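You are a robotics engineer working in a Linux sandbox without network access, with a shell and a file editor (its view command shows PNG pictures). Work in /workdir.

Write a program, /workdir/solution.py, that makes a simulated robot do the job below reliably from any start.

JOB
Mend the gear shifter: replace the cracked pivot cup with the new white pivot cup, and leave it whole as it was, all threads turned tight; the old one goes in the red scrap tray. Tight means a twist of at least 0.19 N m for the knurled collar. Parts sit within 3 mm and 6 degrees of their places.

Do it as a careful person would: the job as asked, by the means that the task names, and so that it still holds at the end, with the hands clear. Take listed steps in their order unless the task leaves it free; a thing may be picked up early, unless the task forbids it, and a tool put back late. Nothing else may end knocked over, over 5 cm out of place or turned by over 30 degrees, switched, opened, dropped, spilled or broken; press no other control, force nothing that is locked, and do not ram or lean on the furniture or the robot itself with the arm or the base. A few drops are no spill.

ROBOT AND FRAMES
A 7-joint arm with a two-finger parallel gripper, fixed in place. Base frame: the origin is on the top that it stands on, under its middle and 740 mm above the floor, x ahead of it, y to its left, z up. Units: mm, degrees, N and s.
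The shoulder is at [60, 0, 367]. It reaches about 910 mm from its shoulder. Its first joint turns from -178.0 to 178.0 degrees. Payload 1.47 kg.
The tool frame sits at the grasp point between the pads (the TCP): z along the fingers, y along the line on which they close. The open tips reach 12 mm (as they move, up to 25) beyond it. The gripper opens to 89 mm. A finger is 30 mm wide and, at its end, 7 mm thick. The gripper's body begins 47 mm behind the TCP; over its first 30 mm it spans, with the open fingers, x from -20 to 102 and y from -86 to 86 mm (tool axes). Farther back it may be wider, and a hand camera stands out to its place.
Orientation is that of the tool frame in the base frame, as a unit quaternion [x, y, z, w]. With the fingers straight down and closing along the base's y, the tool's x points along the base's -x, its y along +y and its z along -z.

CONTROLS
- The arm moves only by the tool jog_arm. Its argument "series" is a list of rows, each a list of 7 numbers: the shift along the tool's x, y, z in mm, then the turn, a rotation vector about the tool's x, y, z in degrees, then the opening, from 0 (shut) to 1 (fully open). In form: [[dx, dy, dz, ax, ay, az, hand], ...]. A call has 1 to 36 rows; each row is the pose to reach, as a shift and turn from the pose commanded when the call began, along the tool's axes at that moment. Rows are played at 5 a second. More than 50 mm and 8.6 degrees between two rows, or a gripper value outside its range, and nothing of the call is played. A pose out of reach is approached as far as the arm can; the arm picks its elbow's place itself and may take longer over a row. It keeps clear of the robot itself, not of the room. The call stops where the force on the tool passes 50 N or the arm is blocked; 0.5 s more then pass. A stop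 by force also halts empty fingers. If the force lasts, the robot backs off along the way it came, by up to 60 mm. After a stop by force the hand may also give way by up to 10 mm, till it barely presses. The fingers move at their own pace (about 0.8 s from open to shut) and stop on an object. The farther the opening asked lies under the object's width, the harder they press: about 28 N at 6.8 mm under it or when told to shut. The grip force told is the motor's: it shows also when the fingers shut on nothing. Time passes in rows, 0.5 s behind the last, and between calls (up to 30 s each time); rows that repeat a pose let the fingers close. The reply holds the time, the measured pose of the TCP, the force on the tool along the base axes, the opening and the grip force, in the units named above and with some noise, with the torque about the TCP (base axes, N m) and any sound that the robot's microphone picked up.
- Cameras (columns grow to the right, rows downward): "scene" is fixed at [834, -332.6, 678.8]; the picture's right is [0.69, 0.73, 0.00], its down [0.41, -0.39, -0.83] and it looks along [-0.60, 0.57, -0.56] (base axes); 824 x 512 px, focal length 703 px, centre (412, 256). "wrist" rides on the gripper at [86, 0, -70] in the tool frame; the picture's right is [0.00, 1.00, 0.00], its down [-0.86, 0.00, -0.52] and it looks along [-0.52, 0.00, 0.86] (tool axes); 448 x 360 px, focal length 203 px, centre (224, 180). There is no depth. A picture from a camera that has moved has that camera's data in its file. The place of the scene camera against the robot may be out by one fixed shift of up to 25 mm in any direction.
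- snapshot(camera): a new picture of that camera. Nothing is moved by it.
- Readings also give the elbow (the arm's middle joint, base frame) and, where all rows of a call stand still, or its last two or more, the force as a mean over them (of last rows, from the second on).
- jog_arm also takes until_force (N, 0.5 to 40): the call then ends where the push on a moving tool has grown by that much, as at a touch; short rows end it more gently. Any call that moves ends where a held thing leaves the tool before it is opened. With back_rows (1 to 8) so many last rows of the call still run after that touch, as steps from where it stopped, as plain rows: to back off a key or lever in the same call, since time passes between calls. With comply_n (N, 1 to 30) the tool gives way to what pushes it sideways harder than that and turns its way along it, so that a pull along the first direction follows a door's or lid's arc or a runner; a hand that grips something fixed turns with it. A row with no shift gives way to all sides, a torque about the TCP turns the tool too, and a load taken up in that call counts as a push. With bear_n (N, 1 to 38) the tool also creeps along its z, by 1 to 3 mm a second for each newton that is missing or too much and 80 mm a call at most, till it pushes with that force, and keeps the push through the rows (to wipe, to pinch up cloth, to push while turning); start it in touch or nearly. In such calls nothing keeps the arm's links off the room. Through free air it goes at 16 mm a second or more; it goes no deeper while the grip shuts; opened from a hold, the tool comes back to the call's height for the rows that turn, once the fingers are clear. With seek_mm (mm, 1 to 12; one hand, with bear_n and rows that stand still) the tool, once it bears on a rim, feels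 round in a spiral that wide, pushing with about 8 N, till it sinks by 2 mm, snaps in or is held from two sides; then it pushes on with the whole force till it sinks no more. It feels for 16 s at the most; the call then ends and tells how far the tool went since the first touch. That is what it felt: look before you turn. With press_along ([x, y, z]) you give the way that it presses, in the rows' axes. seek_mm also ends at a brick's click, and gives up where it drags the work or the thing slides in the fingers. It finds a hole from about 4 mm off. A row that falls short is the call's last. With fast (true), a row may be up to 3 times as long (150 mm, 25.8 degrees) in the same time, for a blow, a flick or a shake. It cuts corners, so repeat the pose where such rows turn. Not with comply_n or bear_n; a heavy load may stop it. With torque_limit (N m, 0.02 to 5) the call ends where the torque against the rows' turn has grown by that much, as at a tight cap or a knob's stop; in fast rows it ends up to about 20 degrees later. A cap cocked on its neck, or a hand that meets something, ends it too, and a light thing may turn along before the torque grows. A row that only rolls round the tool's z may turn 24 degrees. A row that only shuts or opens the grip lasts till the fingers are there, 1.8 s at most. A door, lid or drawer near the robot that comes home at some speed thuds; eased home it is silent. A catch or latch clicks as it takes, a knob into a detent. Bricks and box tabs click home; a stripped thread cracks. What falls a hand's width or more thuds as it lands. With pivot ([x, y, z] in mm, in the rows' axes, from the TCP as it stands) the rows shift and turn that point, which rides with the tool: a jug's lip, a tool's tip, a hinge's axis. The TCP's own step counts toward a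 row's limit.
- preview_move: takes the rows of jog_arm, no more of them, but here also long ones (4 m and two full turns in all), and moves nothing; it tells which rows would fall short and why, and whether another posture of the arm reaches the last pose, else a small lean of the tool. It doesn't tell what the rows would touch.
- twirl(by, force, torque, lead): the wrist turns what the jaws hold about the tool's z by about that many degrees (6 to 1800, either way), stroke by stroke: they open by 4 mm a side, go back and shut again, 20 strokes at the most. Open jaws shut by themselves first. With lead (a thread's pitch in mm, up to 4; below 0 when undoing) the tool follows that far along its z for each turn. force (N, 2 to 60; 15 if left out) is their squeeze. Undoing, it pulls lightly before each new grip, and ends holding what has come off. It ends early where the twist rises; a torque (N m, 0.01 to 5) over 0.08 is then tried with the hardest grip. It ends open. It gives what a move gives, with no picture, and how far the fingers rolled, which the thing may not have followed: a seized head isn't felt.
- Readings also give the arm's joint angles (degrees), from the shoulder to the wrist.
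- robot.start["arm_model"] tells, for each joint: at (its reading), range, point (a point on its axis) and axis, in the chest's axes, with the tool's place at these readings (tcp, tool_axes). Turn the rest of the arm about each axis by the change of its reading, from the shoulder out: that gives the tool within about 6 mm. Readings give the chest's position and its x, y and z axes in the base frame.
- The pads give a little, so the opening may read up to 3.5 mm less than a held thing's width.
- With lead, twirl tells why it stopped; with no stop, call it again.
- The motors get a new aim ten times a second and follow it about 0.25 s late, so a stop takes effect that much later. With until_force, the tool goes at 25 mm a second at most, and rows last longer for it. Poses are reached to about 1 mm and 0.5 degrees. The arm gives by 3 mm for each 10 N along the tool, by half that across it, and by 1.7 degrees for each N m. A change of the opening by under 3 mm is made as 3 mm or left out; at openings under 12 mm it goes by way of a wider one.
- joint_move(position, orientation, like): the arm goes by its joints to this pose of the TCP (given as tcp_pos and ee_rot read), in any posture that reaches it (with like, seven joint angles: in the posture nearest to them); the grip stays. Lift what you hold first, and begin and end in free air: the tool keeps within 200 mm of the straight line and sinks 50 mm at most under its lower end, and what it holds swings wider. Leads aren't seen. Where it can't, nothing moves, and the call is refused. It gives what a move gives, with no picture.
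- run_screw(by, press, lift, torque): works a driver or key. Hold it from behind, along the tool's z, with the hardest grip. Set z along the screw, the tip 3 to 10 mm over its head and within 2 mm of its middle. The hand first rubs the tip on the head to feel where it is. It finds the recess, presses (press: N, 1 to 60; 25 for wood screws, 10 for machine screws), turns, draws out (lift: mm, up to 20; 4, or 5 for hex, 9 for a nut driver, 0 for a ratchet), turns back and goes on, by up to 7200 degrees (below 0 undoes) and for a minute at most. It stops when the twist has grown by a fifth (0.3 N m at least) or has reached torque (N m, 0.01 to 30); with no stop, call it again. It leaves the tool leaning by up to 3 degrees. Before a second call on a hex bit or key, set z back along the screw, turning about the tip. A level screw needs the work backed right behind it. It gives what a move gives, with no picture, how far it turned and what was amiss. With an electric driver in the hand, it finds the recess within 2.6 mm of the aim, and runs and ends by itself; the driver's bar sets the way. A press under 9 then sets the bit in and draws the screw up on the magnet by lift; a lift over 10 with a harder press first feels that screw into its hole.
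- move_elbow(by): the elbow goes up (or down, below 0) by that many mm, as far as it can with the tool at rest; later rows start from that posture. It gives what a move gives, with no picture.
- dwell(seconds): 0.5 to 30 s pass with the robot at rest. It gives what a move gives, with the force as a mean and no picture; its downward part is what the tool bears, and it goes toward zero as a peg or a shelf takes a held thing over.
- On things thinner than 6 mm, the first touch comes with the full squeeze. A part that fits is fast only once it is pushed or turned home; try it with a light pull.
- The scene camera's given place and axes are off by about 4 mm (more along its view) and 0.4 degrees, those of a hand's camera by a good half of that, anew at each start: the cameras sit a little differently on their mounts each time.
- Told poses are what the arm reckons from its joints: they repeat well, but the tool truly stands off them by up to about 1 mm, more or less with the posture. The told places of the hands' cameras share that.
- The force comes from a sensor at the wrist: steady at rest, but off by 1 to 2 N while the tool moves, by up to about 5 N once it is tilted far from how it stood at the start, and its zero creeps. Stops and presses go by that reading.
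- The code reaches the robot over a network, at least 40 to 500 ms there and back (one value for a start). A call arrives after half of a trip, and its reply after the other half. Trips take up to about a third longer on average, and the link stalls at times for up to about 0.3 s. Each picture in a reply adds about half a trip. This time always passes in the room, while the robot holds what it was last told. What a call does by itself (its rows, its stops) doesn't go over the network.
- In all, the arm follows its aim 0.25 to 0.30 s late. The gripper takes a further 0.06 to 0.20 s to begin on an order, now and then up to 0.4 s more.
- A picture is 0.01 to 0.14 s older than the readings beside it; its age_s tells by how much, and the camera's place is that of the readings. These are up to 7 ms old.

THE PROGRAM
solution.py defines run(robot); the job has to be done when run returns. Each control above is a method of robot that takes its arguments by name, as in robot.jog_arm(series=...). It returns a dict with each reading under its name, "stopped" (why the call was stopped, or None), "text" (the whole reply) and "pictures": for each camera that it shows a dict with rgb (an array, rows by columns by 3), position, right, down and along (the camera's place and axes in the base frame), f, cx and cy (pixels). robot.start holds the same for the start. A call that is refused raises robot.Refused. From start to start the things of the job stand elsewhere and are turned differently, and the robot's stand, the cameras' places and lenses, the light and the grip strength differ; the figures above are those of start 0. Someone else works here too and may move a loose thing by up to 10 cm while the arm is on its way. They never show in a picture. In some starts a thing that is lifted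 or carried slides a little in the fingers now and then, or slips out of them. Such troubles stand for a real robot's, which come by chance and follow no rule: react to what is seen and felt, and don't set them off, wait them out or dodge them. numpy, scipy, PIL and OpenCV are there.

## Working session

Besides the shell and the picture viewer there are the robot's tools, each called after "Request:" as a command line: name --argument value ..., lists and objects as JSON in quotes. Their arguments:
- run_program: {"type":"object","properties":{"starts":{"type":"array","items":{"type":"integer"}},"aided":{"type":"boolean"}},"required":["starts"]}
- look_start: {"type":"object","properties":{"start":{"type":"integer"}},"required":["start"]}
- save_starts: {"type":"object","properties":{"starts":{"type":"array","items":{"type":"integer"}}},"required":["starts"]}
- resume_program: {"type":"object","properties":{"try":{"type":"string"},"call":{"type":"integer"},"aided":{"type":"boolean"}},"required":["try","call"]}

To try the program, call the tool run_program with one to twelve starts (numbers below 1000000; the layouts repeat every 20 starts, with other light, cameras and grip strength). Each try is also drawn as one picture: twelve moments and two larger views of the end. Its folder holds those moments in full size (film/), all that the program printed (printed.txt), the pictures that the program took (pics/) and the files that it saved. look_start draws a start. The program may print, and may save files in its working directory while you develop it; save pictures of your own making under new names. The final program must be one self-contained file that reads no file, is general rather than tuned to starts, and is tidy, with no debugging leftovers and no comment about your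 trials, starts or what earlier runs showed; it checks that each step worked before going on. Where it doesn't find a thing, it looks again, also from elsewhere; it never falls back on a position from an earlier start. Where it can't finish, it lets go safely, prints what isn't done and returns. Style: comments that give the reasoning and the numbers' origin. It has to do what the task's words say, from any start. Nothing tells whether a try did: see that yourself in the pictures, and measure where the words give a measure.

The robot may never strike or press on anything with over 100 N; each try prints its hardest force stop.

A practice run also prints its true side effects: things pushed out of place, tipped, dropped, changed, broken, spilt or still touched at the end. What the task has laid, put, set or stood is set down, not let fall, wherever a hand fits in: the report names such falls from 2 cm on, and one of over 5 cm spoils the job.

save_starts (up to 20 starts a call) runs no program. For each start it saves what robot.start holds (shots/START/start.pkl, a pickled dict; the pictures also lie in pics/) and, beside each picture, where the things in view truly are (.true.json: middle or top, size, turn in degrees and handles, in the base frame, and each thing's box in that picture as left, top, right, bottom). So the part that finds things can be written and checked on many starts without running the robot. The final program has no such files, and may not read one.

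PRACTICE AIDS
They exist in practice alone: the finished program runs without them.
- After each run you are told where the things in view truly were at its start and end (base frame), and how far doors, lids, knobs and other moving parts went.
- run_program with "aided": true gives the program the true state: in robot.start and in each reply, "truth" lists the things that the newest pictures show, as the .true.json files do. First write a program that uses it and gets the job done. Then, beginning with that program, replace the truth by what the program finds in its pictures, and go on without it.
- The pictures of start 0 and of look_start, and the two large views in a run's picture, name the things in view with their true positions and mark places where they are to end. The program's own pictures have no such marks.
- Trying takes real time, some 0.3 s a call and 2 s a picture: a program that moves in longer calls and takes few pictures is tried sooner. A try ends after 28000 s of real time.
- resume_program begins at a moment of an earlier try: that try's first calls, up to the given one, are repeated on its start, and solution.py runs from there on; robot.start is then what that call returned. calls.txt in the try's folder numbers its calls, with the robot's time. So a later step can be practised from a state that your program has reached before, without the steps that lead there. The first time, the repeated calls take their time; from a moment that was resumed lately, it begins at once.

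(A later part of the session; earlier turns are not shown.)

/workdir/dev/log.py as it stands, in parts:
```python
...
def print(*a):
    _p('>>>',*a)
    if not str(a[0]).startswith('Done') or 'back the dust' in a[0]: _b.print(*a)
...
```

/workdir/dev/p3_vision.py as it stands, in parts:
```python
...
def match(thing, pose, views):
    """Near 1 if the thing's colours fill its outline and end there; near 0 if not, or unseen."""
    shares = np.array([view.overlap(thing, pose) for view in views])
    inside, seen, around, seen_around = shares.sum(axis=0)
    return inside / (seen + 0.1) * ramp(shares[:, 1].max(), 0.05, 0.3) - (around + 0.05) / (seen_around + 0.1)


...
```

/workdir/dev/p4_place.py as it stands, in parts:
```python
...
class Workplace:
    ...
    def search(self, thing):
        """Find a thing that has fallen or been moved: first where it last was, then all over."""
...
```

```bash
cd /workdir/runs; grep -n -B12 -A8 ">>> Attempt" 012_start48/log.txt | cut -c1-260 | head -90
cat > ../dev/sum.py <<'E'
import sys,re,glob,collections
Q=collections.defaultdict(list)
for f in sorted(sum([glob.glob('/workdir/runs/%s*/log.txt'%a) for a in sys.argv[1:]],[])):
    L=open(f).read().split('\n'); r=f.split('/')[-2]; ev=[]; step=0; gaps=[]; tz=[]; fmax=0
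    for i,l in enumerate(L):
        if l.startswith('>>> Done'): step+=1
        m=re.match(r'   FIT (.*) (\d+) views .* q (\S+)',l)
        if m: Q[(m[1],min(int(m[2]),6),step)].append((float(m[3]),r[4:]))
        m=re.search(r'gap (\d+)',l)
        if m and int(m[1])<18: gaps.append('%d:%s'%(step,m[1]))
        if 'bear_n' in l: ev.append('seek%d'%step)
        if l.startswith('  > search'): ev.append('search%d:%s'%(step,l[11:]))
        if l.startswith('>>> Att') or l.startswith('>>> Not') or 'REFUSED' in l: ev.append('[%d %s]'%(step,l[22:70]))
        if 'out of reach' in l and l[0]=='#': ev.append('short%d'%step)
        if l.startswith('  > let_go collar') and step==7: tz+=re.findall(r'Tz (\S+)',L[i-1])
        if l.startswith('   CAL'): Q[('cal',0,0)].append((float(l.split()[-1]),r[4:]))
        m=re.search(r' F (\[.*?\])',l)
        if m: fmax=max(fmax,sum(x*x for x in eval(m[1]))**.5)
    print(r,'steps',step,'Tz',*tz,'F %.0f'%fmax,'gaps',*gaps,'|',*ev)
for k in sorted(Q): v=sorted(Q[k]); print(k,len(v),'med',v[len(v)//2][0],v[:3])
E
python3 ../dev/sum.py 012
```

```text
256-#167 jog_a  t 359.4 [91.1, -694.9, 205.5] yaw 138 lean -0 -0 F [0.1, -0.8, -0.5] Tz 0.0 w 30.0 27.5 q [67, -72, -112, 50, -62, 86, -25]
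257-#168 jog_a  t 362.8 [-9.3, -379.6, 206.2] yaw 80 lean -0 0 F [0.3, -0.4, -0.1] Tz 0.0 w 30.0 27.8 q [-14, -47, -83, 140, -55, 62, 41]
258-#169 joint  t 365.8 [-10.3, -380.0, 206.0] yaw 80 lean 0 0 F [0.4, -0.2, -0.5] Tz 0.01 w 30.0 28.4 q [-103, -5, 2, 144, 0, 40, -1]
259-#170 jog_a  t 367.2 [-10.0, -380.3, 171.2] yaw 80 lean 0 0 F [0.3, -0.1, -0.6] Tz 0.0 w 30.0 27.5 q [-102, 1, 2, 146, 0, 34, 0]
260-  > lower
261-#171 jog_a  t 368.3 [-10.0, -380.1, 171.4] yaw 80 lean 0 0 F [0.11, -0.34, -0.39] Tz 0.0 w 30.0 27.6 q [-102, 0, 2, 146, 0, 34, 0]
262-#172 jog_a {'until_force': 4} t 373.6 [-10.1, -379.5, 122.9] yaw 80 lean 0 0 F [0.3, -0.3, -0.4] Tz 0.01 w 30.0 28.1 q [-101, 9, 1, 147, 0, 24, 0] stopped in row 22: the force on the tool changed by as much as was asked; the commanded pose now lies on the 
263-#173 jog_a {'bear_n': 8, 'seek_mm': 6} t 392.1 [-9.9, -378.4, 109.2] yaw 84 lean -0 1 F [1.26, 0.3, 6.88] Tz 0.16 w 30.0 28.0 q [-99, 11, -1, 147, 0, 21, -4] the tool went since the first touch: [0.1, 1.2, 0.1]
264-  > let_go white cup
265-#174 jog_a  t 394.3 [-9.8, -378.4, 109.1] yaw 84 lean -0 1 F [0.8, -0.9, 0.09] Tz 0.0 w 49.6 0.1 q [-99, 11, -1, 147, 0, 21, -4]
266-#175 jog_a  t 396.3 [-7.7, -375.0, 162.5] yaw 84 lean -1 1 F [0.6, -0.5, -0.1] Tz 0.0 w 49.6 0.0 q [-97, 1, -2, 148, -1, 31, -2]
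267-#176 dwell {'seconds': 1.0} t 398.2 [-7.5, -375.2, 162.4] yaw 84 lean -1 1 F [0.4, -0.5, -0.09] Tz -0.01 w 49.6 0.0 q [-97, 1, -2, 147, -1, 31, -2]
268:>>> Attempt 1 failed: the arm fell short (out of reach).
269-  > regroup
270-#177 jog_a  t 399.9 [-7.5, -375.2, 162.4] yaw 84 lean -1 1 F [0.4, -0.46, -0.11] Tz -0.01 w 69.6 0.2 q [-97, 1, -2, 147, -1, 31, -2]
271-#178 jog_a  t 401.9 [-8.3, -376.3, 215.2] yaw 84 lean -1 1 F [0.5, -0.2, -0.2] Tz 0.0 w 69.6 0.1 q [-97, -7, -3, 145, -2, 41, -2]
272-  > pick white cup
273-#179 jog_a  t 403.6 [-8.4, -376.3, 215.0] yaw 84 lean -1 1 F [0.56, -0.26, -0.2] Tz 0.0 w 49.6 0.1 q [-97, -7, -3, 145, -2, 41, -2]
274-   PLAN ([-9.8, -380.0, 111.0], 'roll 0', [0.0, 0.0, 0.0]) gap 104 0.4s
275-   PLAN [215, 0] gap 97 0.0s
276-#180 jog_a  t 405.2 [-9.8, -380.8, 214.6] yaw 79 lean -0 0 F [0.4, -0.2, -0.4] Tz 0.0 w 49.6 0.1 q [-97, -6, -4, 143, -1, 42, 1]
--
316-#207 jog_a {'until_force': 15} t 455.4 [10.9, -649.3, 170.1] yaw 86 lean 0 0 F [0.5, -0.2, -2.0] Tz 0.0 w 11.5 27.4 q [-94, 45, -1, 78, 1, 57, 0]
317-   PLAN ([-9.8, -380.0, 142.5], 'roll 0', [0.0, 0.0, 0.0]) gap 123 0.0s
318-   PLAN [260, 0] gap 60 0.1s
319-#208 jog_a  t 457.2 [10.9, -649.0, 259.5] yaw 86 lean 0 0 F [0.3, 0.0, -1.7] Tz 0.0 w 11.5 28.1 q [-93, 40, -2, 72, 1, 69, -1]
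320-#209 jog_a  t 460.2 [-10.1, -379.7, 259.5] yaw 80 lean -0 -0 F [0.8, -0.3, -1.4] Tz 0.0 w 11.5 28.0 q [-95, -11, -5, 140, -1, 51, 1]
321-#210 joint  t 461.4 [-9.8, -380.4, 259.3] yaw 80 lean -0 -0 F [0.9, -0.4, -1.4] Tz 0.0 w 11.5 27.6 q [-95, -10, -5, 140, -1, 51, 1]
322-#211 jog_a  t 462.7 [-10.2, -380.1, 225.0] yaw 80 lean -0 -0 F [0.6, -0.4, -1.6] Tz 0.0 w 11.5 27.8 q [-95, -7, -6, 143, -1, 44, 1]
323-  > lower
324-#212 jog_a  t 463.9 [-10.3, -380.2, 225.2] yaw 80 lean -0 -0 F [0.69, -0.25, -1.65] Tz 0.0 w 11.5 28.2 q [-95, -7, -6, 143, -1, 44, 1]
325-#213 jog_a {'until_force': 4} t 470.8 [-9.9, -380.7, 155.7] yaw 80 lean -0 -0 F [0.6, -0.8, -0.1] Tz 0.0 w 11.5 28.5 q [-94, 3, -6, 146, 0, 31, 0] stopped in row 30: the force on the tool changed by as much as was asked; the commanded pose now lies on the 
326-#214 jog_a {'bear_n': 8, 'seek_mm': 6} t 488.4 [-9.0, -379.7, 154.7] yaw 81 lean -0 0 F [-0.36, -0.11, 6.11] Tz 0.01 w 12.0 27.3 q [-92, 3, -8, 146, 1, 30, -2] the tool went since the first touch: [0.6, 0.8, -1.0]
327-#215 jog_a {'until_force': 4} t 490.0 [-8.8, -379.2, 154.9] yaw 81 lean -0 0 F [-0.3, -1.1, -1.1] Tz 0.01 w 12.0 28.3 q [-92, 3, -8, 147, 0, 30, -1] stopped in row 3: the force on the tool changed by as much as was asked; the commanded pose now lies on the
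328:>>> Attempt 1 failed: the lever caught on its way down.
329-  > regroup
330-#216 jog_a {'until_force': 15} t 493.9 [-9.1, -378.2, 225.4] yaw 81 lean -0 -0 F [0.7, -0.4, -1.8] Tz 0.0 w 12.0 27.5 q [-91, -7, -9, 143, -2, 44, 0]
331-  > park
332-   PLAN ([10.7, -650.1, 109.0], 'roll 0', [0.0, 0.0, 0.0]) gap 117 0.0s
333-   PLAN ([10.7, -650.1, 109.0], 'roll 0', [0.0, 0.0, 0.0]) gap 117 0.1s
334-   PLAN [260, 0] gap 60 0.1s
335-#217 jog_a  t 495.5 [-8.8, -378.4, 260.1] yaw 81 lean -0 -0 F [0.6, -0.6, -1.9] Tz 0.0 w 12.0 28.1 q [-91, -11, -10, 140, -2, 51, 0]
336-#218 jog_a  t 498.4 [11.9, -648.8, 258.9] yaw 86 lean -0 -0 F [0.6, -0.3, -1.6] Tz 0.0 w 12.0 27.6 q [-90, 40, -6, 72, 4, 69, -2]
337-#219 joint  t 499.6 [11.5, -650.2, 259.7] yaw 86 lean 0 0 F [0.5, -0.3, -1.7] Tz 0.0 w 12.0 28.2 q [-93, 40, -2, 71, 1, 69, -1]
338-#220 jog_a  t 501.4 [10.3, -649.5, 189.6] yaw 86 lean -0 -0 F [0.6, -0.2, -1.7] Tz 0.0 w 12.0 27.6 q [-93, 44, -2, 76, 2, 60, -1]
339-#221 snap 29 wrist
340-      T white pivot cup [-10.0, -380.0, 81.0] 132.0 0 [66.0, 95.0]
341-      T shift lever [10.0, -650.0, 137.0] -79.0 1 [72.0, 201.0]
342-      T blue seat ring [10.0, -650.0, 136.0] -80.0 1 [129.0, 142.0]
343-   FIT lever holder 1 views [10.4, -649.7, 0.0] tilt 0.0 yaw 90 q 0.86
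344-  > lower
345-#222 jog_a  t 503.2 [10.3, -649.6, 190.0] yaw 86 lean 0 0 F [0.7, -0.5, -1.5] Tz 0.0 w 12.0 27.9 q [-93, 44, -2, 76, 2, 60, -1]
346-#223 jog_a {'until_force': 4} t 510.0 [10.2, -649.9, 121.3] yaw 86 lean 0 0 F [0.7, -0.6, -0.3] Tz -0.01 w 12.0 27.8 q [-92, 50, -3, 78, 2, 52, -2] stopped in row 30: the force on the tool changed by as much as was asked; the commanded pose now lies on the
347-#224 jog_a {'bear_n': 8, 'seek_mm': 6} t 527.6 [5.2, -647.0, 119.3] yaw 86 lean 1 1 F [1.21, 0.36, 6.07] Tz -0.01 w 12.0 27.9 q [-93, 49, -3, 80, 4, 50, -4] the tool went since the first touch: [-4.8, 3.6, -1.9]
348-#225 jog_a {'until_force': 4} t 529.2 [5.5, -646.8, 119.3] yaw 86 lean 1 1 F [1.0, -0.1, 0.7] Tz 0.0 w 12.0 28.3 q [-93, 49, -3, 80, 4, 50, -4] stopped in row 4: the force on the tool changed by as much as was asked; the commanded pose now lies on the ro
349:>>> Attempt 2 failed: the lever caught on its way down.
350-  > regroup
351-#226 jog_a {'until_force': 15} t 532.7 [5.3, -646.3, 178.9] yaw 86 lean 1 1 F [0.6, 0.0, -1.5] Tz -0.01 w 12.0 27.7 q [-92, 43, -4, 79, 4, 57, -4]
352-  > park
353-   PLAN ([10.4, -649.7, 109.0], 'roll 0', [0.0, 0.0, 0.0]) gap 117 0.1s
354-   PLAN ([10.4, -649.7, 109.0], 'roll 0', [0.0, 0.0, 0.0]) gap 117 0.0s
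355-   PLAN [190, 0] gap 45 0.0s
356-#227 jog_a  t 534.0 [4.7, -646.4, 189.5] yaw 86 lean 1 1 F [0.5, -0.4, -1.3] Tz 0.0 w 12.0 27.6 q [-92, 43, -4, 79, 4, 58, -4]
357-#228 jog_a  t 535.2 [9.8, -649.4, 189.7] yaw 86 lean 0 0 F [0.2, 0.0, -1.8] Tz 0.0 w 12.0 27.7 q [-91, 44, -4, 77, 4, 59, -2]
012_start22 steps 9 Tz 0.31 F 7 gaps | seek5
012_start23 steps 9 Tz 0.32 F 4 gaps 4:14 4:14 |
012_start25 steps 9 Tz 0.34 F 7 gaps 4:15 4:15 | seek5
012_start26 steps 9 Tz 0.31 F 5 gaps | seek5
012_start29 steps 9 Tz 0.34 F 7 gaps | seek5
012_start31 steps 9 Tz 0.32 F 6 gaps 4:14 4:14 4:14 | seek5
012_start32 steps 9 Tz 0.32 F 5 gaps 5:12 |
012_start44 steps 9 Tz 0.31 F 4 gaps |
012_start48 steps 9 Tz 0.32 F 7 gaps | [5 D it found no way there; nothing moved] seek5 [5 the arm fell short (out of reach).] seek6 [6 the lever caught on its way down.] seek6 [6 the lever caught on its way down.] seek6
012_start55 steps 9 Tz 0.32 F 3 gaps 4:6 4:6 | search3:lever
012_start57 steps 9 Tz 0.32 F 3 gaps 4:5 4:5 5:7 5:10 |
012_start58 steps 9 Tz 0.33 F 3 gaps |
('cal', 0, 0) 36 med 0.87 [(0.79, 'start31'), (0.8, 'start25'), (0.8, 'start26')]
('collar', 1, 2) 24 med 0.73 [(0.64, 'start26'), (0.66, 'start25'), (0.66, 'start55')]
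('collar', 1, 3) 1 med 0.72 [(0.72, 'start55')]
('collar', 1, 7) 36 med 0.73 [(0.66, 'start25'), (0.66, 'start26'), (0.66, 'start55')]
('cracked cup', 1, 4) 24 med 0.68 [(0.52, 'start55'), (0.55, 'start25'), (0.58, 'start32')]
('dust boot', 1, 1) 24 med 0.85 [(0.8, 'start26'), (0.81, 'start25'), (0.82, 'start29')]
('dust boot', 1, 8) 38 med 0.83 [(0.69, 'start55'), (0.71, 'start25'), (0.73, 'start48')]
('leaflet', 6, 0) 12 med 0.81 [(0.78, 'start29'), (0.8, 'start22'), (0.8, 'start25')]
('lever', 1, 3) 24 med 0.65 [(0.6, 'start26'), (0.61, 'start29'), (0.63, 'start22')]
('lever', 1, 6) 39 med 0.66 [(0.51, 'start26'), (0.59, 'start29'), (0.6, 'start23')]
('lever', 3, 3) 1 med 0.66 [(0.66, 'start55')]
('lever holder', 1, 3) 11 med 0.85 [(0.74, 'start25'), (0.79, 'start32'), (0.81, 'start31')]
('lever holder', 1, 6) 2 med 0.86 [(0.85, 'start48'), (0.86, 'start48')]
('lever holder', 6, 0) 12 med 0.81 [(0.71, 'start55'), (0.76, 'start32'), (0.77, 'start31')]
('scrap tray', 1, 4) 12 med 0.8 [(0.72, 'start25'), (0.73, 'start32'), (0.78, 'start31')]
('scrap tray', 6, 0) 12 med 0.81 [(0.74, 'start29'), (0.74, 'start32'), (0.77, 'start26')]
('shifter', 3, 0) 12 med 0.7 [(0.57, 'start26'), (0.62, 'start57'), (0.63, 'start32')]
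('shifter', 6, 0) 12 med 0.85 [(0.76, 'start25'), (0.77, 'start55'), (0.78, 'start26')]
('white cup', 1, 5) 42 med 0.75 [(0.46, 'start26'), (0.48, 'start26'), (0.54, 'start22')]
('white cup', 6, 0) 12 med 0.69 [(0.59, 'start31'), (0.6, 'start25'), (0.62, 'start26')]
```

```bash
cd /workdir/dev && wc -l p*.py log.py && cat p1_geom.py p2_arm.py
```

```text
  153 p1_geom.py
  213 p2_arm.py
  389 p3_vision.py
  317 p4_place.py
  323 p5_job.py
   67 log.py
 1462 total
"""Mend the gear shifter: swap the cracked pivot cup for the new white one.

Units are mm, degrees and N; places are in the robot's base frame unless a name says otherwise.
"""
import copy

import cv2
import numpy as np
from scipy import ndimage
from scipy.optimize import minimize
from scipy.spatial.transform import Rotation

UP = np.array([0.0, 0.0, 1.0])
FINGERS_DOWN = np.diag([-1.0, 1.0, -1.0])


class Failed(Exception):
    """An attempt at a step went wrong; the message says how."""


# ------------------------------------------------------------------------------------- geometry

def turn(vector):
    """Rotation matrix of a rotation vector in degrees."""
    return cv2.Rodrigues(np.radians(np.asarray(vector, float)))[0]


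def turn_vector(matrix):
    return Rotation.from_matrix(matrix).as_rotvec(degrees=True)


def about_z(angle):
    return turn([0, 0, angle])


def turn_between(a, b):
    """The shortest rotation that takes the unit vector a to the unit vector b."""
    cross = np.cross(a, b)
    sine = np.linalg.norm(cross)
    if sine < 1e-9:
        return np.eye(3) if a @ b > 0 else turn([180, 0, 0])
    return turn(cross / sine * np.degrees(np.arctan2(sine, a @ b)))


def unit(v):
    return v / np.maximum(np.linalg.norm(v, axis=-1, keepdims=True), 1e-9)


def angle_between(a, b):
    return float(np.degrees(np.arccos(np.clip(a @ b, -1, 1))))


def bearing(v):
    return float(np.degrees(np.arctan2(v[1], v[0])))


def heading(angle):
    return about_z(angle)[:, 0]


def wrap(angle):
    return (angle + 180) % 360 - 180


def at_height(point, z):
    return np.array([point[0], point[1], z], float)


def flat_distance(a, b):
    return float(np.hypot(a[0] - b[0], a[1] - b[1]))


def hand_axes(yaw, lean=0.0):
    """Fingers down, turned about the vertical, then leaning about the line on which they close."""
    return about_z(yaw) @ FINGERS_DOWN @ turn([0, lean, 0])


def yaw_and_lean(axes):
    """Inverse of hand_axes; the lean is a rotation vector in the upright tool's axes."""
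    upright = turn_between(axes[:, 2], -UP) @ axes
    return bearing(-upright[:, 0]), turn_vector(upright.T @ axes)


def ramp(value, zero, one):
    return np.clip((value - zero) / (one - zero), 0, 1)


class Pose:
    """A place and three axes (the matrix's columns)."""

    def __init__(self, origin, axes=np.eye(3)):
        self.origin, self.axes = np.array(origin, float), axes
        self.axis = axes[:, 2]

    def apply(self, points):
        return np.asarray(points) @ self.axes.T + self.origin

    def local(self, points):
        return (points - self.origin) @ self.axes

    def __matmul__(self, other):
        return Pose(self.apply(other.origin), self.axes @ other.axes)

    def inverse(self):
        return Pose(-self.origin @ self.axes, self.axes.T)

    def shifted(self, shift):
        return Pose(self.origin + shift, self.axes)

    def raised(self, height):
        return self.shifted(height * UP)

    def turned(self, rotation, pivot):
        return Pose(pivot + rotation @ (self.origin - pivot), rotation @ self.axes)


# Obstacles are functions from points to their distance (below zero inside).

def box(centre, half, axes=np.eye(3)):
    centre, half = np.array(centre, float), np.array(half, float)

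    def distance(points):
        d = np.abs((points - centre) @ axes) - half
        return np.linalg.norm(np.maximum(d, 0), axis=-1) + np.minimum(d.max(axis=-1), 0)
    return distance


def cylinder(foot, axis, radius, length):
    centre = np.array(foot, float) + axis * length / 2

    def distance(points):
        along = (points - centre) @ axis
        across = np.linalg.norm(points - centre - along[..., None] * axis, axis=-1)
        d = np.stack([across - radius, np.abs(along) - length / 2], -1)
        return np.linalg.norm(np.maximum(d, 0), axis=-1) + np.minimum(d.max(axis=-1), 0)
    return distance


def distance_to(obstacles, points):
    return np.min([obstacle(points) for obstacle in obstacles], axis=0)


def table_top(points):
    return points[..., 2]


def box_skin(low, high, spacing=20):
    """Points spread over the faces of a box."""
    ticks = [np.linspace(a, b, int(np.ceil((b - a) / spacing)) + 1) for a, b in zip(low, high)]
    grid = np.stack(np.meshgrid(*ticks), -1).reshape(-1, 3)
    return grid[(np.isclose(grid, low) | np.isclose(grid, high)).any(axis=1)]




# ------------------------------------------------------------------------------------ the robot

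FULL_OPENING = 89.0
SHOULDER = np.array([60.0, 0.0, 367.0])
WRIST, WRIST_REACH = [0, 0, -275], 725      # in tool axes, and from the shoulder: by the arm's model
ROLLS = range(-150, 151, 15)    # the last joint ends at 175; the rest is for the elbow's own drift


def finger_reach(opening):
    """How far the tips stand beyond the TCP; felt by touching the table at these openings."""
    return float(np.interp(opening, [12, 30, 45, 57, 75, 89], [25.9, 25.7, 24.4, 22.8, 18.5, 13.1]))


def hand_boxes(opening):
    """Fingers, knuckles, body, side box, camera and its bracket as (low, high) in tool axes."""
    half, tip = opening / 2, finger_reach(opening)
    side = [((-15, half, tip - 18), (15, half + 8, tip)),
            ((-16, half, tip - 50), (16, half + 18, tip - 18)),
            ((-20, half, -90), (20, 62 + 0.27 * opening, -42))]
    mirrored = [((lo[0], -hi[1], lo[2]), (hi[0], -lo[1], hi[2])) for lo, hi in side]
    return side + mirrored + [((-20, -40, -77), (20, 40, -47)), ((-40, -62, -170), (40, 62, -77)),
                              ((-64, -22, -135), (-40, 22, -77)), ((68, -22, -100), (110, 22, -58)),
                              ((40, -10, -130), (80, 10, -85))]


def hand_skin(opening):
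    return np.vstack([box_skin(low, high) for low, high in hand_boxes(opening)])


def hand_pose(place, roll, lean=0.0):
    """The roll is the hand's yaw against the arm's plane, counted like the last joint."""
    return Pose(place, hand_axes(bearing(place - SHOULDER) + 180 - roll, lean))


def roll_of(pose):
    return wrap(bearing(pose.origin - SHOULDER) + 180 - yaw_and_lean(pose.axes)[0])


def overhead(pose, height):
    """That pose at another height, drawn in toward the shoulder where the arm would be too short."""
    pose = Pose(at_height(pose.origin, height), pose.axes)
    wrist = pose.apply(WRIST) - SHOULDER
    excess = np.hypot(*wrist[:2]) - np.sqrt(max((WRIST_REACH - 20) ** 2 - wrist[2] ** 2, 0))
    return pose.shifted(-max(excess, 0) * heading(bearing(wrist)))


def fractions(rows):
    count = max(int(np.ceil(rows)), 1)
    return np.arange(1, count + 1) / count


def between(start, end, step=30.0):
    """Poses on a straight way, at most `step` mm and 8 degrees (one row) apart."""
    shift, rotation = end.origin - start.origin, turn_vector(start.axes.T @ end.axes)
    return [Pose(start.origin + k * shift, start.axes @ turn(k * rotation))
            for k in fractions(max(np.linalg.norm(shift) / step, np.linalg.norm(rotation) / 8))]


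def through(stations):
    return [pose for start, end in zip(stations, stations[1:]) for pose in between(start, end)]


class Kinematics:
    """The arm's joints, from the model that the robot reports."""

    def __init__(self, start):
        model, chest = start["arm_model"], np.array(start["chest position"])
        self.zero = np.array(model["at"])
        self.low, self.high = (np.array(model["range"]) + [4, -4]).T
        self.points = np.array(model["point"] + [model["tcp"]]) + chest
        self.axes = unit(np.array(model["axis"]))
        self.tool = Rotation.from_matrix(np.array(model["tool_axes"]).T).as_matrix()

    def forward(self, joints):
        """Points on the joints' axes (last: the TCP), those axes, and the tool's axes."""
        points, axes, tool = self.points.copy(), self.axes.copy(), self.tool
        for i, change in enumerate(joints - self.zero):
            r = turn(axes[i] * change)
            points[i + 1:] = (points[i + 1:] - points[i]) @ r.T + points[i]
            axes[i + 1:] = axes[i + 1:] @ r.T
            tool = r @ tool
        return points, axes, tool

    def solve(self, pose):
        """Joints for a pose, elbow up and wrist unswung if that reaches; None if nothing does."""
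        if np.linalg.norm(pose.apply(WRIST) - SHOULDER) > WRIST_REACH:
            return None
        azimuth, roll = bearing(pose.origin - SHOULDER), roll_of(pose)
        for swing in (0, 80, -80):
            seed = np.clip([azimuth, 10, 0, 130, swing, 40, roll - swing], self.low, self.high)
            joints = self._descend(seed, pose.origin, pose.axes)
            if joints is not None and abs(joints[4]) < 120:     # a jog can't flip the wrist over
                return joints
        return None

    def _descend(self, joints, position, tool):
        lever = 200                                     # mm that weigh as much as one radian
        for _ in range(40):
            points, axes, now = self.forward(joints)
            error = np.r_[position - points[-1], lever * cv2.Rodrigues(tool @ now.T)[0].ravel()]
            if np.linalg.norm(error) < 0.5:
                return joints
            jacobian = np.hstack([np.cross(axes, points[-1] - points[:-1]), lever * axes]).T
            ease = np.array([1, 1, 0.1, 1, 1, 1, 1.0])  # a stiff third joint keeps the elbow up
            for _ in range(2):
                weighted = jacobian * ease
                step = np.degrees(weighted.T @ np.linalg.solve(weighted @ jacobian.T + 30 * np.eye(6), error))
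                ease[((joints >= self.high) & (step > 0)) | ((joints <= self.low) & (step < 0))] = 0
            joints = np.clip(joints + step * min(1, 20 / max(np.abs(step).max(), 1e-9)), self.low, self.high)
        return None

    def forearm(self, joints):
        """Centres and radii of balls that cover the forearm and the wrist; the elbow stays high."""
        points, axes, _ = self.forward(joints)
        centres = np.vstack([points[4] - np.outer([180, 120, 60, 0], axes[4]),
                             points[6] - np.outer([97, 48, 0], axes[6])])
        return centres, np.array([60, 60, 65, 62, 50, 48, 46])


class Arm:
    """The controls. `pose` is measured; `aim` is the commanded pose, from which a jog's rows start."""

    def __init__(self, robot):
        self.robot = robot
        self.held_width = None
        self._read(robot.start)
        self.aim, self.opening = self.pose, self.width

    def _read(self, reply):
        self.pose = Pose(reply["tcp_pos"], Rotation.from_quat(reply["ee_rot"]).as_matrix())
        self.height = self.pose.origin[2]
        self.last_joint = reply["joint angles"][6]
        self.twist = reply["wrist_torque"][2]
        self.width, self.squeeze = reply["grip_width"], reply["grip_force"]
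        return reply["stopped"] or ""

    def _check_hold(self):
        """Emptied fingers either fall shut or reach their opening and stop pressing."""
        if self.held_width is not None and (self.width < 0.5 * self.held_width or self.squeeze < 1):
            self.held_width = None
            raise Failed("the part slipped out of the fingers")

    def _play(self, poses, **options):
        rows, rotation, start = [], np.zeros(3), self.aim
        for pose in poses:
            short = turn_vector(start.axes.T @ pose.axes)
            rotation = min(short, short - 360 * unit(short), key=lambda r: np.linalg.norm(r - rotation))
            rows.append(np.r_[start.local(pose.origin), rotation, self.opening / FULL_OPENING].tolist())
        stopped = self._read(self.robot.jog_arm(series=rows, **options))
        self.aim = poses[-1]
        if "row's line" in stopped:
            way = unit(self.aim.origin - start.origin)
            self.aim = self.aim.shifted(way * ((self.pose.origin - self.aim.origin) @ way))
        astray = (np.linalg.norm(self.aim.origin - self.pose.origin) > 6
                  or np.linalg.norm(turn_vector(self.aim.axes.T @ self.pose.axes)) > 4)
        felt = "asked" in stopped or "bear_n" in options
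        if astray or "bear_n" in options or "measured one" in stopped:
            self.aim = self.pose
        if (stopped or astray) and not felt:
            self.rest()
            raise Failed(f"the arm fell short ({stopped or 'out of reach'})")
        self._check_hold()
        return felt

    def follow(self, poses, **options):
        """Go through poses a row apart. True if a touch or twist that was asked for ended it."""
        return any(self._play(poses[first:first + 36], **options) for first in range(0, len(poses), 36))

    def line(self, pose, step=30.0, **options):
        return self.follow(between(self.aim, pose, step), **options)

    def to_height(self, z, **options):
        return self.line(self.aim.raised(z - self.aim.origin[2]), **options)

    def roll(self):
        return self.last_joint + wrap(roll_of(self.aim) - self.last_joint)

    def roll_to(self, roll, lead=0.0, **options):
        """Turn about the fingers (clockwise for a growing roll), advancing `lead` mm a turn."""
        angle = roll - self.roll()
        return self.follow([self.aim @ Pose([0, 0, lead * k * angle / 360], about_z(k * angle))
                            for k in fractions(abs(angle) / 20)], **options)

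    def set_posture(self, joints):
        """Undo the elbow's drift; this also makes the commanded pose exactly known."""
        try:
            reply = self.robot.joint_move(position=self.aim.origin.tolist(), like=joints.tolist(),
                                          orientation=Rotation.from_matrix(self.aim.axes).as_quat().tolist())
        except self.robot.Refused:
            return
        if self._read(reply):
            self.aim = self.pose
            self.rest()
            raise Failed(f"the arm fell short ({reply['stopped']})")
        self._check_hold()

    def set_opening(self, opening):
        self.held_width = None
        self.opening = opening
        self._play([self.aim] * 2)

    def grip(self, width, opening=0.0):
        """Shut the fingers; true if they stopped on something of about that width."""
        self.set_opening(opening)
        if abs(self.width - width) < 7 and self.squeeze > 1:    # pads and rubber give a few mm
            self.held_width = self.width
        return self.held_width is not None

    def rest(self, seconds=1.0):
        self._read(self.robot.dwell(seconds=seconds))
        self._check_hold()
```

```bash
cd /workdir/dev && cat p3_vision.py
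```

```text
# ----------------------------------------------------------------------------------- the things
# A shape is a list of convex pieces (colour, points). Each thing has its origin under the middle
# of its foot and z along its axis. The sizes were measured by fitting these shapes to pictures.

def lathe(colour, *profile):
    """A round piece from (height, radius) pairs; a single pair gives a face or a hole."""
    angles = np.linspace(0, 2 * np.pi, 32, endpoint=False)
    return colour, np.vstack([np.c_[r * np.cos(angles), r * np.sin(angles), np.full(32, z)] for z, r in profile])


def block(colour, half_x, half_y, bottom, top):
    return colour, box_skin((-half_x, -half_y, bottom), (half_x, half_y, top), 50)


class Thing:
    """Something to be seen and kept clear of. Its pose is None while it is unknown."""

    def __init__(self, name, colour, shape, symmetry=None, solids=None):
        self.name, self.colour, self.shape = name, colour, shape
        self.symmetry = symmetry                # turn after which it looks the same; None if round
        self.points = np.vstack([points for _, points in shape])
        self.height = self.points[:, 2].max()
        self.radius = np.abs(self.points[:, :2]).max(axis=0).mean()
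        if solids is None and symmetry:
            solids = [box([0, 0, self.height / 2], self.points.max(axis=0) * [1, 1, 0.5])]
        self.solids = solids or [cylinder([0, 0, 0], UP, self.radius, self.height)]
        self.pose = None

    def centre(self, pose=None):
        return (pose or self.pose).apply([0, 0, self.height / 2])

    def top(self):
        return self.pose.apply(self.points)[:, 2].max()

    def attitudes(self):
        """Some of the ways in which it may be turned, close enough together for a fit to start."""
        return [about_z(yaw) for yaw in range(0, self.symmetry, 30)]

    def resting(self, place, axes):
        """Its pose when it rests on that place, turned like that."""
        lowest = (self.points @ axes[2]).min()
        return Pose(place - at_height(axes[:, 2] * self.height / 2, lowest), axes)

    def __call__(self, points):
        return distance_to(self.solids, self.pose.local(points))


class Part(Thing):
    """A round piece of the shifter. Built in, its foot is at the height `seat` and its lowest
    `sunk` mm are hidden. The pads take it `pinch` above its foot, where it is `width` wide."""

    def __init__(self, name, colour, shape, seat, pinch, width, sunk=0, shut=0.0, solids=None):
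        super().__init__(name, colour, shape, solids=solids)
        self.seat, self.pinch, self.width, self.sunk = seat, pinch, width, sunk
        self.shut, self.opening = shut, width + 20

    def attitudes(self):
        return [np.eye(3), turn([180, 0, 0])] + [about_z(yaw) @ turn([90, 0, 0]) for yaw in range(0, 360, 45)]

    def built_in(self):
        """What shows of it in the shifter."""
        shape = [(colour, np.maximum(points, [-np.inf, -np.inf, self.sunk]))
                 for colour, points in self.shape if points[:, 2].max() > self.sunk]
        return Thing(self.name, self.colour, shape)


def boot_shape(z=0):
    return [lathe("dark", (z, 28.1), (z + 15, 28.1), (z + 34.8, 15.9), (z + 42, 10.5))]


def cup_shape(colour):
    return [lathe(colour, (0, 14.7), (2, 15.1), (29, 15.1)),
            lathe(colour, (29, 15.1)), lathe(None, (29, 13.1)), lathe(colour, (0, 14.7)), lathe(None, (0, 10.2))]


COLLAR_SHAPE = [lathe("brass", (0, 24.8), (36, 24.8)),
                lathe("brass", (36, 24.4)), lathe(None, (36, 8.7)), lathe("brass", (0, 24.4)), lathe(None, (0, 19))]

# The lever: stem, ball, the blue seat ring that rides on the ball, shaft and threaded end.
LEVER_SHAPE = [lathe(None, (0, 5), (36, 5)), lathe(None, (36, 5), (41, 11), (47, 12.5), (53, 11), (57, 6)),
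               lathe("blue", (57, 14.7), (69, 14.7)), lathe("blue", (69, 14.7)),
               lathe("dark", (69, 5.9), (113, 5.9)), lathe(None, (113, 5), (128.5, 5))]
LEVER_SOLIDS = [cylinder([0, 0, 0], UP, 6, 128.5), cylinder([0, 0, 36], UP, 15, 33)]

HOUSING_SHAPE = [block("red", 95, 65, 0, 9.5), block("not red", 70.4, 48.5, 55.7, 55.7)]
HOUSING_SOLIDS = [box([0, 0, 8], [95, 65, 8]), box([0, 0, 32], [71, 49, 32]), cylinder([0, 0, 0], UP, 19, 85)]
HOLDER_SHAPE = [block("pale", 35, 35, 0, 40), block("pale", 35, 35, 40, 40), lathe(None, (40, 6.2))]
TRAY_SHAPE = [("red", np.vstack([block("red", 68, 52, 0, 0)[1], block("red", 74, 55, 30, 30)[1]]))]
TRAY_SOLIDS = [box(np.multiply(centre, [side, side, 1]), half) for side in (1, -1)
               for centre, half in (([71, 0, 15], [3, 55, 15]), ([0, 53, 15], [74, 2, 15]))]

# The leaflet is a sheet that leans back on a foot plate, propped by two ribs.
SHEET = Pose([0, -21, 133], turn([60.6, 0, 0]))
LEAFLET_SHAPE = [block("pale", 210, 96, 0, 4), ("pale", SHEET.apply(block("pale", 210, 152, 0, 0)[1]))]
LEAFLET_SOLIDS = [box([0, 0, 2], [210, 96, 2]), box(SHEET.origin, [211, 153, 3], SHEET.axes),
                  box([0, 25, 95], [130, 107, 27], turn([107, 0, 0]))]

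# The robot's own deck, foot, column and mast.
DECK = box([2, 38, 85], [130, 182, 17])
FOOT = lathe(None, (0, 105), (70, 105))
STAND_SOLIDS = [DECK, cylinder([0, 0, 0], UP, 105, 70), cylinder([60, 0, 100], UP, 65, 330),
                cylinder([-75, 165, 100], UP, 45, 800)]
STAND_SHAPE = [(None, box_skin((-130, -146, 68), (134, 230, 102), 50)), FOOT,
               (None, box_skin((0, -60, 100), (120, 60, 430), 50)),
               (None, box_skin((-105, 135, 100), (-45, 195, 700), 50))]


# ---------------------------------------------------------------------------------------- sight

def sample(image, pixels):
    """The image between its pixels; pixel i covers the coordinates i to i + 1."""
    grid = np.atleast_2d((pixels - 0.5).astype(np.float32).view(np.complex64)[..., 0])
    values = cv2.remap(image, grid.real.copy(), grid.imag.copy(), cv2.INTER_LINEAR)
    return values.reshape(pixels.shape[:-1] + image.shape[2:])


def outward_normals(polygon):
    return unit((np.roll(polygon, -1, axis=0) - polygon)[:, ::-1] * [1, -1])


class View:
    """A picture of the hand camera. `free` is 1 where nothing known blocks the sight."""

    def __init__(self, picture, hand, mount, opening):
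        self.hand, self.camera = hand, hand @ mount
        self.f, self.middle = picture["f"], np.array([picture["cx"], picture["cy"]])
        self.rgb = cv2.GaussianBlur(np.asarray(picture["rgb"], np.float32), (0, 0), 0.6)
        self.free = np.ones(self.rgb.shape[:2], np.float32)
        self.free[int(0.9 * len(self.free)):] = 0                       # the gripper's body
        self.hide([hand.apply(box_skin(low, high)) for low, high in hand_boxes(opening)[:7]])
        self.colours = {}

    def classify(self, table_rgb):
        """Rate each pixel for each colour. Ratios to the table's grey cancel cast and exposure;
        each ramp spans the gap between the values measured on that material and on the others."""
        red, green, blue = np.moveaxis(np.log((self.rgb / table_rgb + 0.06) / 1.06), -1, 0)
        light, rosy, yellow = (red + green + blue) / 3, red - green, green - blue
        warm = cv2.GaussianBlur(red - blue, (0, 0), 0.8)
        maps = {"red": ramp(rosy - yellow, 0.15, 0.45) * ramp(rosy, 0.2, 0.4),
                "brass": ramp(yellow, 0.2, 0.42) * ramp(rosy - 0.45 * yellow, 0.08, 0.0),
                "brown": ramp(yellow, 0.2, 0.35) * ramp(rosy - 0.45 * yellow, -0.04, 0.05),
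                "blue": ramp(yellow, -0.2, -0.45),
                "dark": ramp(light, -0.8, -1.3) * ramp(np.abs(warm), 0.6, 0.35),
                "pale": (np.maximum(ramp(warm, 0.03, 0.08), ramp(light, 0.25, 0.45))
                         * ramp(warm, 0.42, 0.3) * ramp(light, -1.4, -0.9)),
                "table": (ramp(np.abs(warm), 0.08, 0.04) * ramp(light, -1.1, -0.8) * ramp(light, 0.4, 0.25)
                          * ramp(ndimage.gaussian_gradient_magnitude(light, 1.2), 0.04, 0.02))}
        maps["not red"] = 1 - maps["red"]
        self.colours = {name: values.astype(np.float32) for name, values in maps.items()}

    def project(self, points):
        local = self.camera.local(points)
        return self.middle + self.f * local[..., :2] / np.maximum(local[..., 2:], 1)

    def hull(self, points):
        """Those of the points that span their outline, and their pixels."""
        ahead = np.flatnonzero(self.camera.local(points)[:, 2] > 10)
        if len(ahead) < 3:
            return ahead[:0], np.zeros((0, 2))
        pixels = self.project(points[ahead])
        corners = cv2.convexHull(pixels.astype(np.float32), returnPoints=False)[:, 0]
        return ahead[corners], pixels[corners]

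    def hide(self, clouds):
        clear = np.ones_like(self.free)
        for points in clouds:
            corners, pixels = self.hull(points)
            if len(corners):
                cv2.fillConvexPoly(clear, pixels.astype(np.int32), 0)
        self.free = self.free * cv2.erode(clear, np.ones((5, 5)))

    def past(self, things, bounds=None):
        """This view without what those things cover, nor what lies beyond the table's bounds."""
        view = copy.copy(self)
        view.hide([thing.pose.apply(points) for thing in things for _, points in thing.shape])
        if bounds:
            pixels = np.dstack(np.indices(self.free.shape)[::-1]) + 0.5 - self.middle
            rays = np.dstack([pixels, np.full(self.free.shape, self.f)]) @ self.camera.axes.T
            ground = self.camera.origin + rays * self.camera.origin[2] / np.maximum(-rays[..., 2:], 1e-3)
            view.free = view.free * (bounds(ground) > 0)
        return view

    def pieces(self, thing, pose):
        """(colour, corners, their pixels) of each piece, the farthest along the axis first."""
        level = pose.local(self.camera.origin)[2]
        found = []
        for colour, points in sorted(thing.shape, key=lambda piece: -abs(level - piece[1][:, 2].mean())):
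            corners, pixels = self.hull(pose.apply(points))
            if len(corners) > 2:
                found.append((colour, points[corners], pixels))
        return found

    def overlap(self, thing, pose):
        """Shares of the thing's picture that show its colour and that can be seen, and the same
        for a band round it. It is drawn into a small window, so its size costs no time."""
        pieces = self.pieces(thing, pose)
        if not pieces:
            return np.zeros(4)
        pixels = np.clip(np.vstack([p for _, _, p in pieces]), -100, 2 * self.middle + 100)
        scale = 48 / max(np.ptp(pixels, axis=0).max(), 1)
        shift = 32 - scale * (pixels.min(axis=0) + pixels.max(axis=0)) / 2
        warp = np.c_[scale * np.eye(2), shift + scale / 2 - 0.5]

        def window(image):
            return cv2.warpAffine(image, warp, (64, 64))

        def drawn(colours):
            mask = np.zeros((128, 128), np.uint8)
            for colour, _, polygon in pieces:
                corners = (32 * (polygon * scale + shift) - 8).astype(np.int32)
                cv2.fillConvexPoly(mask, corners, 255 * (colour in colours), shift=4)
            return cv2.resize(mask, (64, 64), interpolation=cv2.INTER_AREA) / np.float32(255)

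        def shares(mask, colour):
            seen = mask * free
            return np.array([(seen * window(self.colours[colour])).sum(), seen.sum()]) / (mask.sum() + 1)

        free = window(self.free)
        colours = {colour for colour, _, _ in pieces}
        whole = drawn(colours)
        inside = [shares(drawn({colour}), colour) for colour in colours - {None}] or [np.zeros(2)]
        return np.r_[np.mean(inside, axis=0), shares(cv2.dilate(whole, np.ones((13, 13))) - whole, thing.colour)]

    def outline(self, thing, pose):
        """Points of the thing (in its own axes) on its visible edges, and the edges' normals."""
        pieces = self.pieces(thing, pose)
        found = [np.zeros((0, 5))]
        for i, (_, corners, polygon) in enumerate(pieces):
            run = np.r_[0, np.cumsum(np.linalg.norm(np.roll(polygon, -1, axis=0) - polygon, axis=1))]
            stops = np.linspace(0, run[-1], int(np.clip(run[-1] / 2, 8, 160)), endpoint=False)
            part, side = np.modf(np.interp(stops, run, np.arange(len(run))))
            side = side.astype(int) % len(corners)
            points = corners[side] + part[:, None] * (np.roll(corners, -1, axis=0) - corners)[side]
            pixels = self.project(pose.apply(points))
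            seen = sample(self.free, pixels) > 0.99
            for _, _, cover in pieces[i + 1:]:
                normals = outward_normals(cover)
                seen &= (pixels @ normals.T - (cover * normals).sum(axis=1)).max(axis=1) > 0.3
            found.append(np.c_[points, outward_normals(polygon)[side]][seen])
        return np.hsplit(np.vstack(found), [3])

    def edges(self, thing, pose, reach):
        """For each outline point, the clearest step in colour within about `reach` pixels."""
        points, normals = self.outline(thing, pose)
        if not len(points):
            return points, normals, np.zeros((0, 2)), np.zeros(0)
        offsets = np.arange(-2.5 * reach - 1, 2.5 * reach + 1.1, 0.25)
        lines = self.project(pose.apply(points))[:, None] + offsets[:, None] * normals[:, None]
        along = (normals[:, ::-1] * [1, -1])[:, None]
        profile = np.mean([sample(self.rgb, lines + k * along) for k in (-1, 0, 1)], axis=0)
        slope = 4 * np.sqrt((ndimage.gaussian_filter1d(profile, 2, axis=1, order=1) ** 2).mean(axis=-1))
        peak = slope == ndimage.maximum_filter1d(slope, 3, axis=1)
        best = np.argmax(peak * slope / (slope + 10) * np.exp(-0.5 * (offsets / reach) ** 2), axis=1)
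        rows = np.arange(len(points))
        strength = slope[rows, best] ** 2
        return points, normals, lines[rows, best], strength / (strength + 4 ** 2)   # grain gives 1 to 2


# How far a fit may change a pose: spreads of the shifts along, and turns about, x, y and z.
SLIDING = np.array([30, 30, 0, 0, 0, 0.0])
RISING = np.array([0, 0, 30, 0, 0, 0.0])
TURNING = np.array([0, 0, 0, 0, 0, 20.0])
TIPPING = np.array([0, 0, 0, 20, 20, 0.0])


def nudged(thing, pose, step):
    return pose.turned(turn(step[3:]), thing.centre(pose)).shifted(step[:3])


def match(thing, pose, views):
    """Near 1 if the thing's colours fill its outline and end there; near 0 if not, or unseen."""
    shares = np.array([view.overlap(thing, pose) for view in views])
    inside, seen, around, seen_around = shares.sum(axis=0)
    return inside / (seen + 0.1) * ramp(shares[:, 1].max(), 0.05, 0.3) - (around + 0.05) / (seen_around + 0.1)


def fit_colours(thing, pose, views, freedom):
    """The pose nearby that matches best."""
    steps = np.diag([0.4 * thing.radius] * 3 + [15] * 3)[freedom > 0]
    simplex = np.vstack([np.zeros(len(steps)), np.eye(len(steps))])
    best = minimize(lambda x: -match(thing, nudged(thing, pose, x @ steps), views), simplex[0], method="Nelder-Mead",
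                    options={"initial_simplex": simplex, "xatol": 0.04, "fatol": 0.01, "maxfev": 35 * len(steps)})
    return nudged(thing, pose, best.x @ steps)


def edge_misses(pose, views, edges):
    """By how many pixels each outline point misses its edge."""
    return np.concatenate([((view.project(pose.apply(points)) - pixels) * normals).sum(axis=1)
                           for view, (points, normals, pixels, _) in zip(views, edges)])


def fit_outline(thing, views, posed, count, reaches=(3, 2, 1, 1)):
    """Choose `count` numbers, each expected within about 1 of 0, so that the outline at
    posed(numbers) lies on edges. Returns the pose and the share of its outline that does."""
    numbers = np.zeros(count)
    for reach in reaches:
        pose = posed(numbers)
        edges = [view.edges(thing, pose, reach) for view in views]
        weights = np.concatenate([edge[3] for edge in edges])
        for _ in range(4):
            misses = edge_misses(posed(numbers), views, edges)
            slopes = np.array([edge_misses(posed(numbers + 1e-3 * e), views, edges) - misses for e in np.eye(count)])
            weighted = 1e3 * slopes * weights / (1 + (misses / (0.4 * reach)) ** 2)   # stray edges count little
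            numbers -= np.linalg.solve(1e3 * weighted @ slopes.T + np.eye(count), weighted @ misses + numbers)
    pose = posed(numbers)
    return pose, (weights * (np.abs(edge_misses(pose, views, edges)) < 1)).sum() / (len(weights) + 5)


def fit_edges(thing, pose, views, freedom, **options):
    steps = np.diag(freedom)[freedom > 0]
    return fit_outline(thing, views, lambda x: nudged(thing, pose, x @ steps), len(steps), **options)


class Grid:
    """A square of level points, for maps seen from above."""

    def __init__(self, middle, half, spacing):
        ticks = np.arange(-half, half + 1, spacing)
        self.spacing = spacing
        self.points = np.stack(np.meshgrid(ticks + middle[0], ticks + middle[1], [0.0]), -1)[:, :, 0]

    def gather(self, views, colour, height=0.0):
        """In how many views each point shows that colour, and in how many it can be seen."""
        shown = seen = 0
        for view in views:
            pixels = view.project(self.points + height * UP)
            free = sample(view.free, pixels)
            shown, seen = shown + free * sample(view.colours[colour], pixels), seen + free
        return shown, seen

    def blobs(self, views, colour, height, radius):
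        """High where a patch of that colour and size stands out from what is round it."""
        maps = self.gather(views, colour, height)

        def share(width):
            shown, seen = (cv2.GaussianBlur(m, (0, 0), width / self.spacing) for m in maps)
            return shown / (seen + 0.3)
        return np.maximum(share(0.6 * radius) - share(1.8 * radius), 0)

    def peaks(self, values, count):
        rows, columns = np.nonzero((values == ndimage.maximum_filter(values, 7)) & (values > 0.02))
        best = np.argsort(-values[rows, columns])[:count]
        return self.points[rows[best], columns[best]]


def rated(thing, pose, views, freedom):
    """The pose after a fit to the edges, and how well colours and edges then agree (0 to 1)."""
    pose, share = fit_edges(thing, pose, views, freedom)
    return pose, 0.4 * match(thing, pose, views) + 0.6 * share


def best_fit(thing, guesses, views, freedom, keep=4):
    """Refine the most promising guesses; returns the best pose and its rating. Colours draw a
    guess in from farther off, but a good guess is safer with the edges alone."""
    results = []
    for guess in sorted(guesses, key=lambda pose: -match(thing, pose, views))[:keep]:
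        spins = not thing.symmetry and abs(guess.axis[2]) > 0.999
        free = freedom * (TURNING == 0) if spins else freedom
        results += [rated(thing, pose, views, free) for pose in (guess, fit_colours(thing, guess, views, free))]
    return max(results, key=lambda result: result[1], default=(None, 0))


def find_table(views, grid):
    """Which points of the grid make up the largest even grey area."""
    shown, seen = grid.gather(views, "table")
    labels, _ = ndimage.label(ndimage.binary_opening(shown > 0.5 * seen + 0.2, iterations=2))
    return labels == 1 + np.argmax(np.bincount(labels.ravel(), minlength=2)[1:])


def fence(points, axes):
    """An obstacle: all that is outside the level rectangle with these axes round the points."""
    low, high = (points @ axes).min(axis=0), (points @ axes).max(axis=0)
    return lambda p: np.minimum(p @ axes - low, high - p @ axes)[..., :2].min(axis=-1)


def calibrate(shifter, views, mount):
    """Fit the camera's mount and the shifter's pose together. Seen from several sides, an error
    of the mount goes round with the hand while the shifter stays, which tells the two apart."""
    start, fitted = shifter.pose, [mount]

    def posed(x):
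        fitted[0] = mount @ Pose(3 * x[:3], turn(0.3 * x[3:6]))
        for view in views:
            view.camera = view.hand @ fitted[0]
        return nudged(shifter, start, np.r_[10 * x[6:8], 0, 0, 0, 5 * x[8]])
    shifter.pose, share = fit_outline(shifter, views, posed, 9, reaches=(8, 5, 3, 2, 1, 1))
    return fitted[0], share
```

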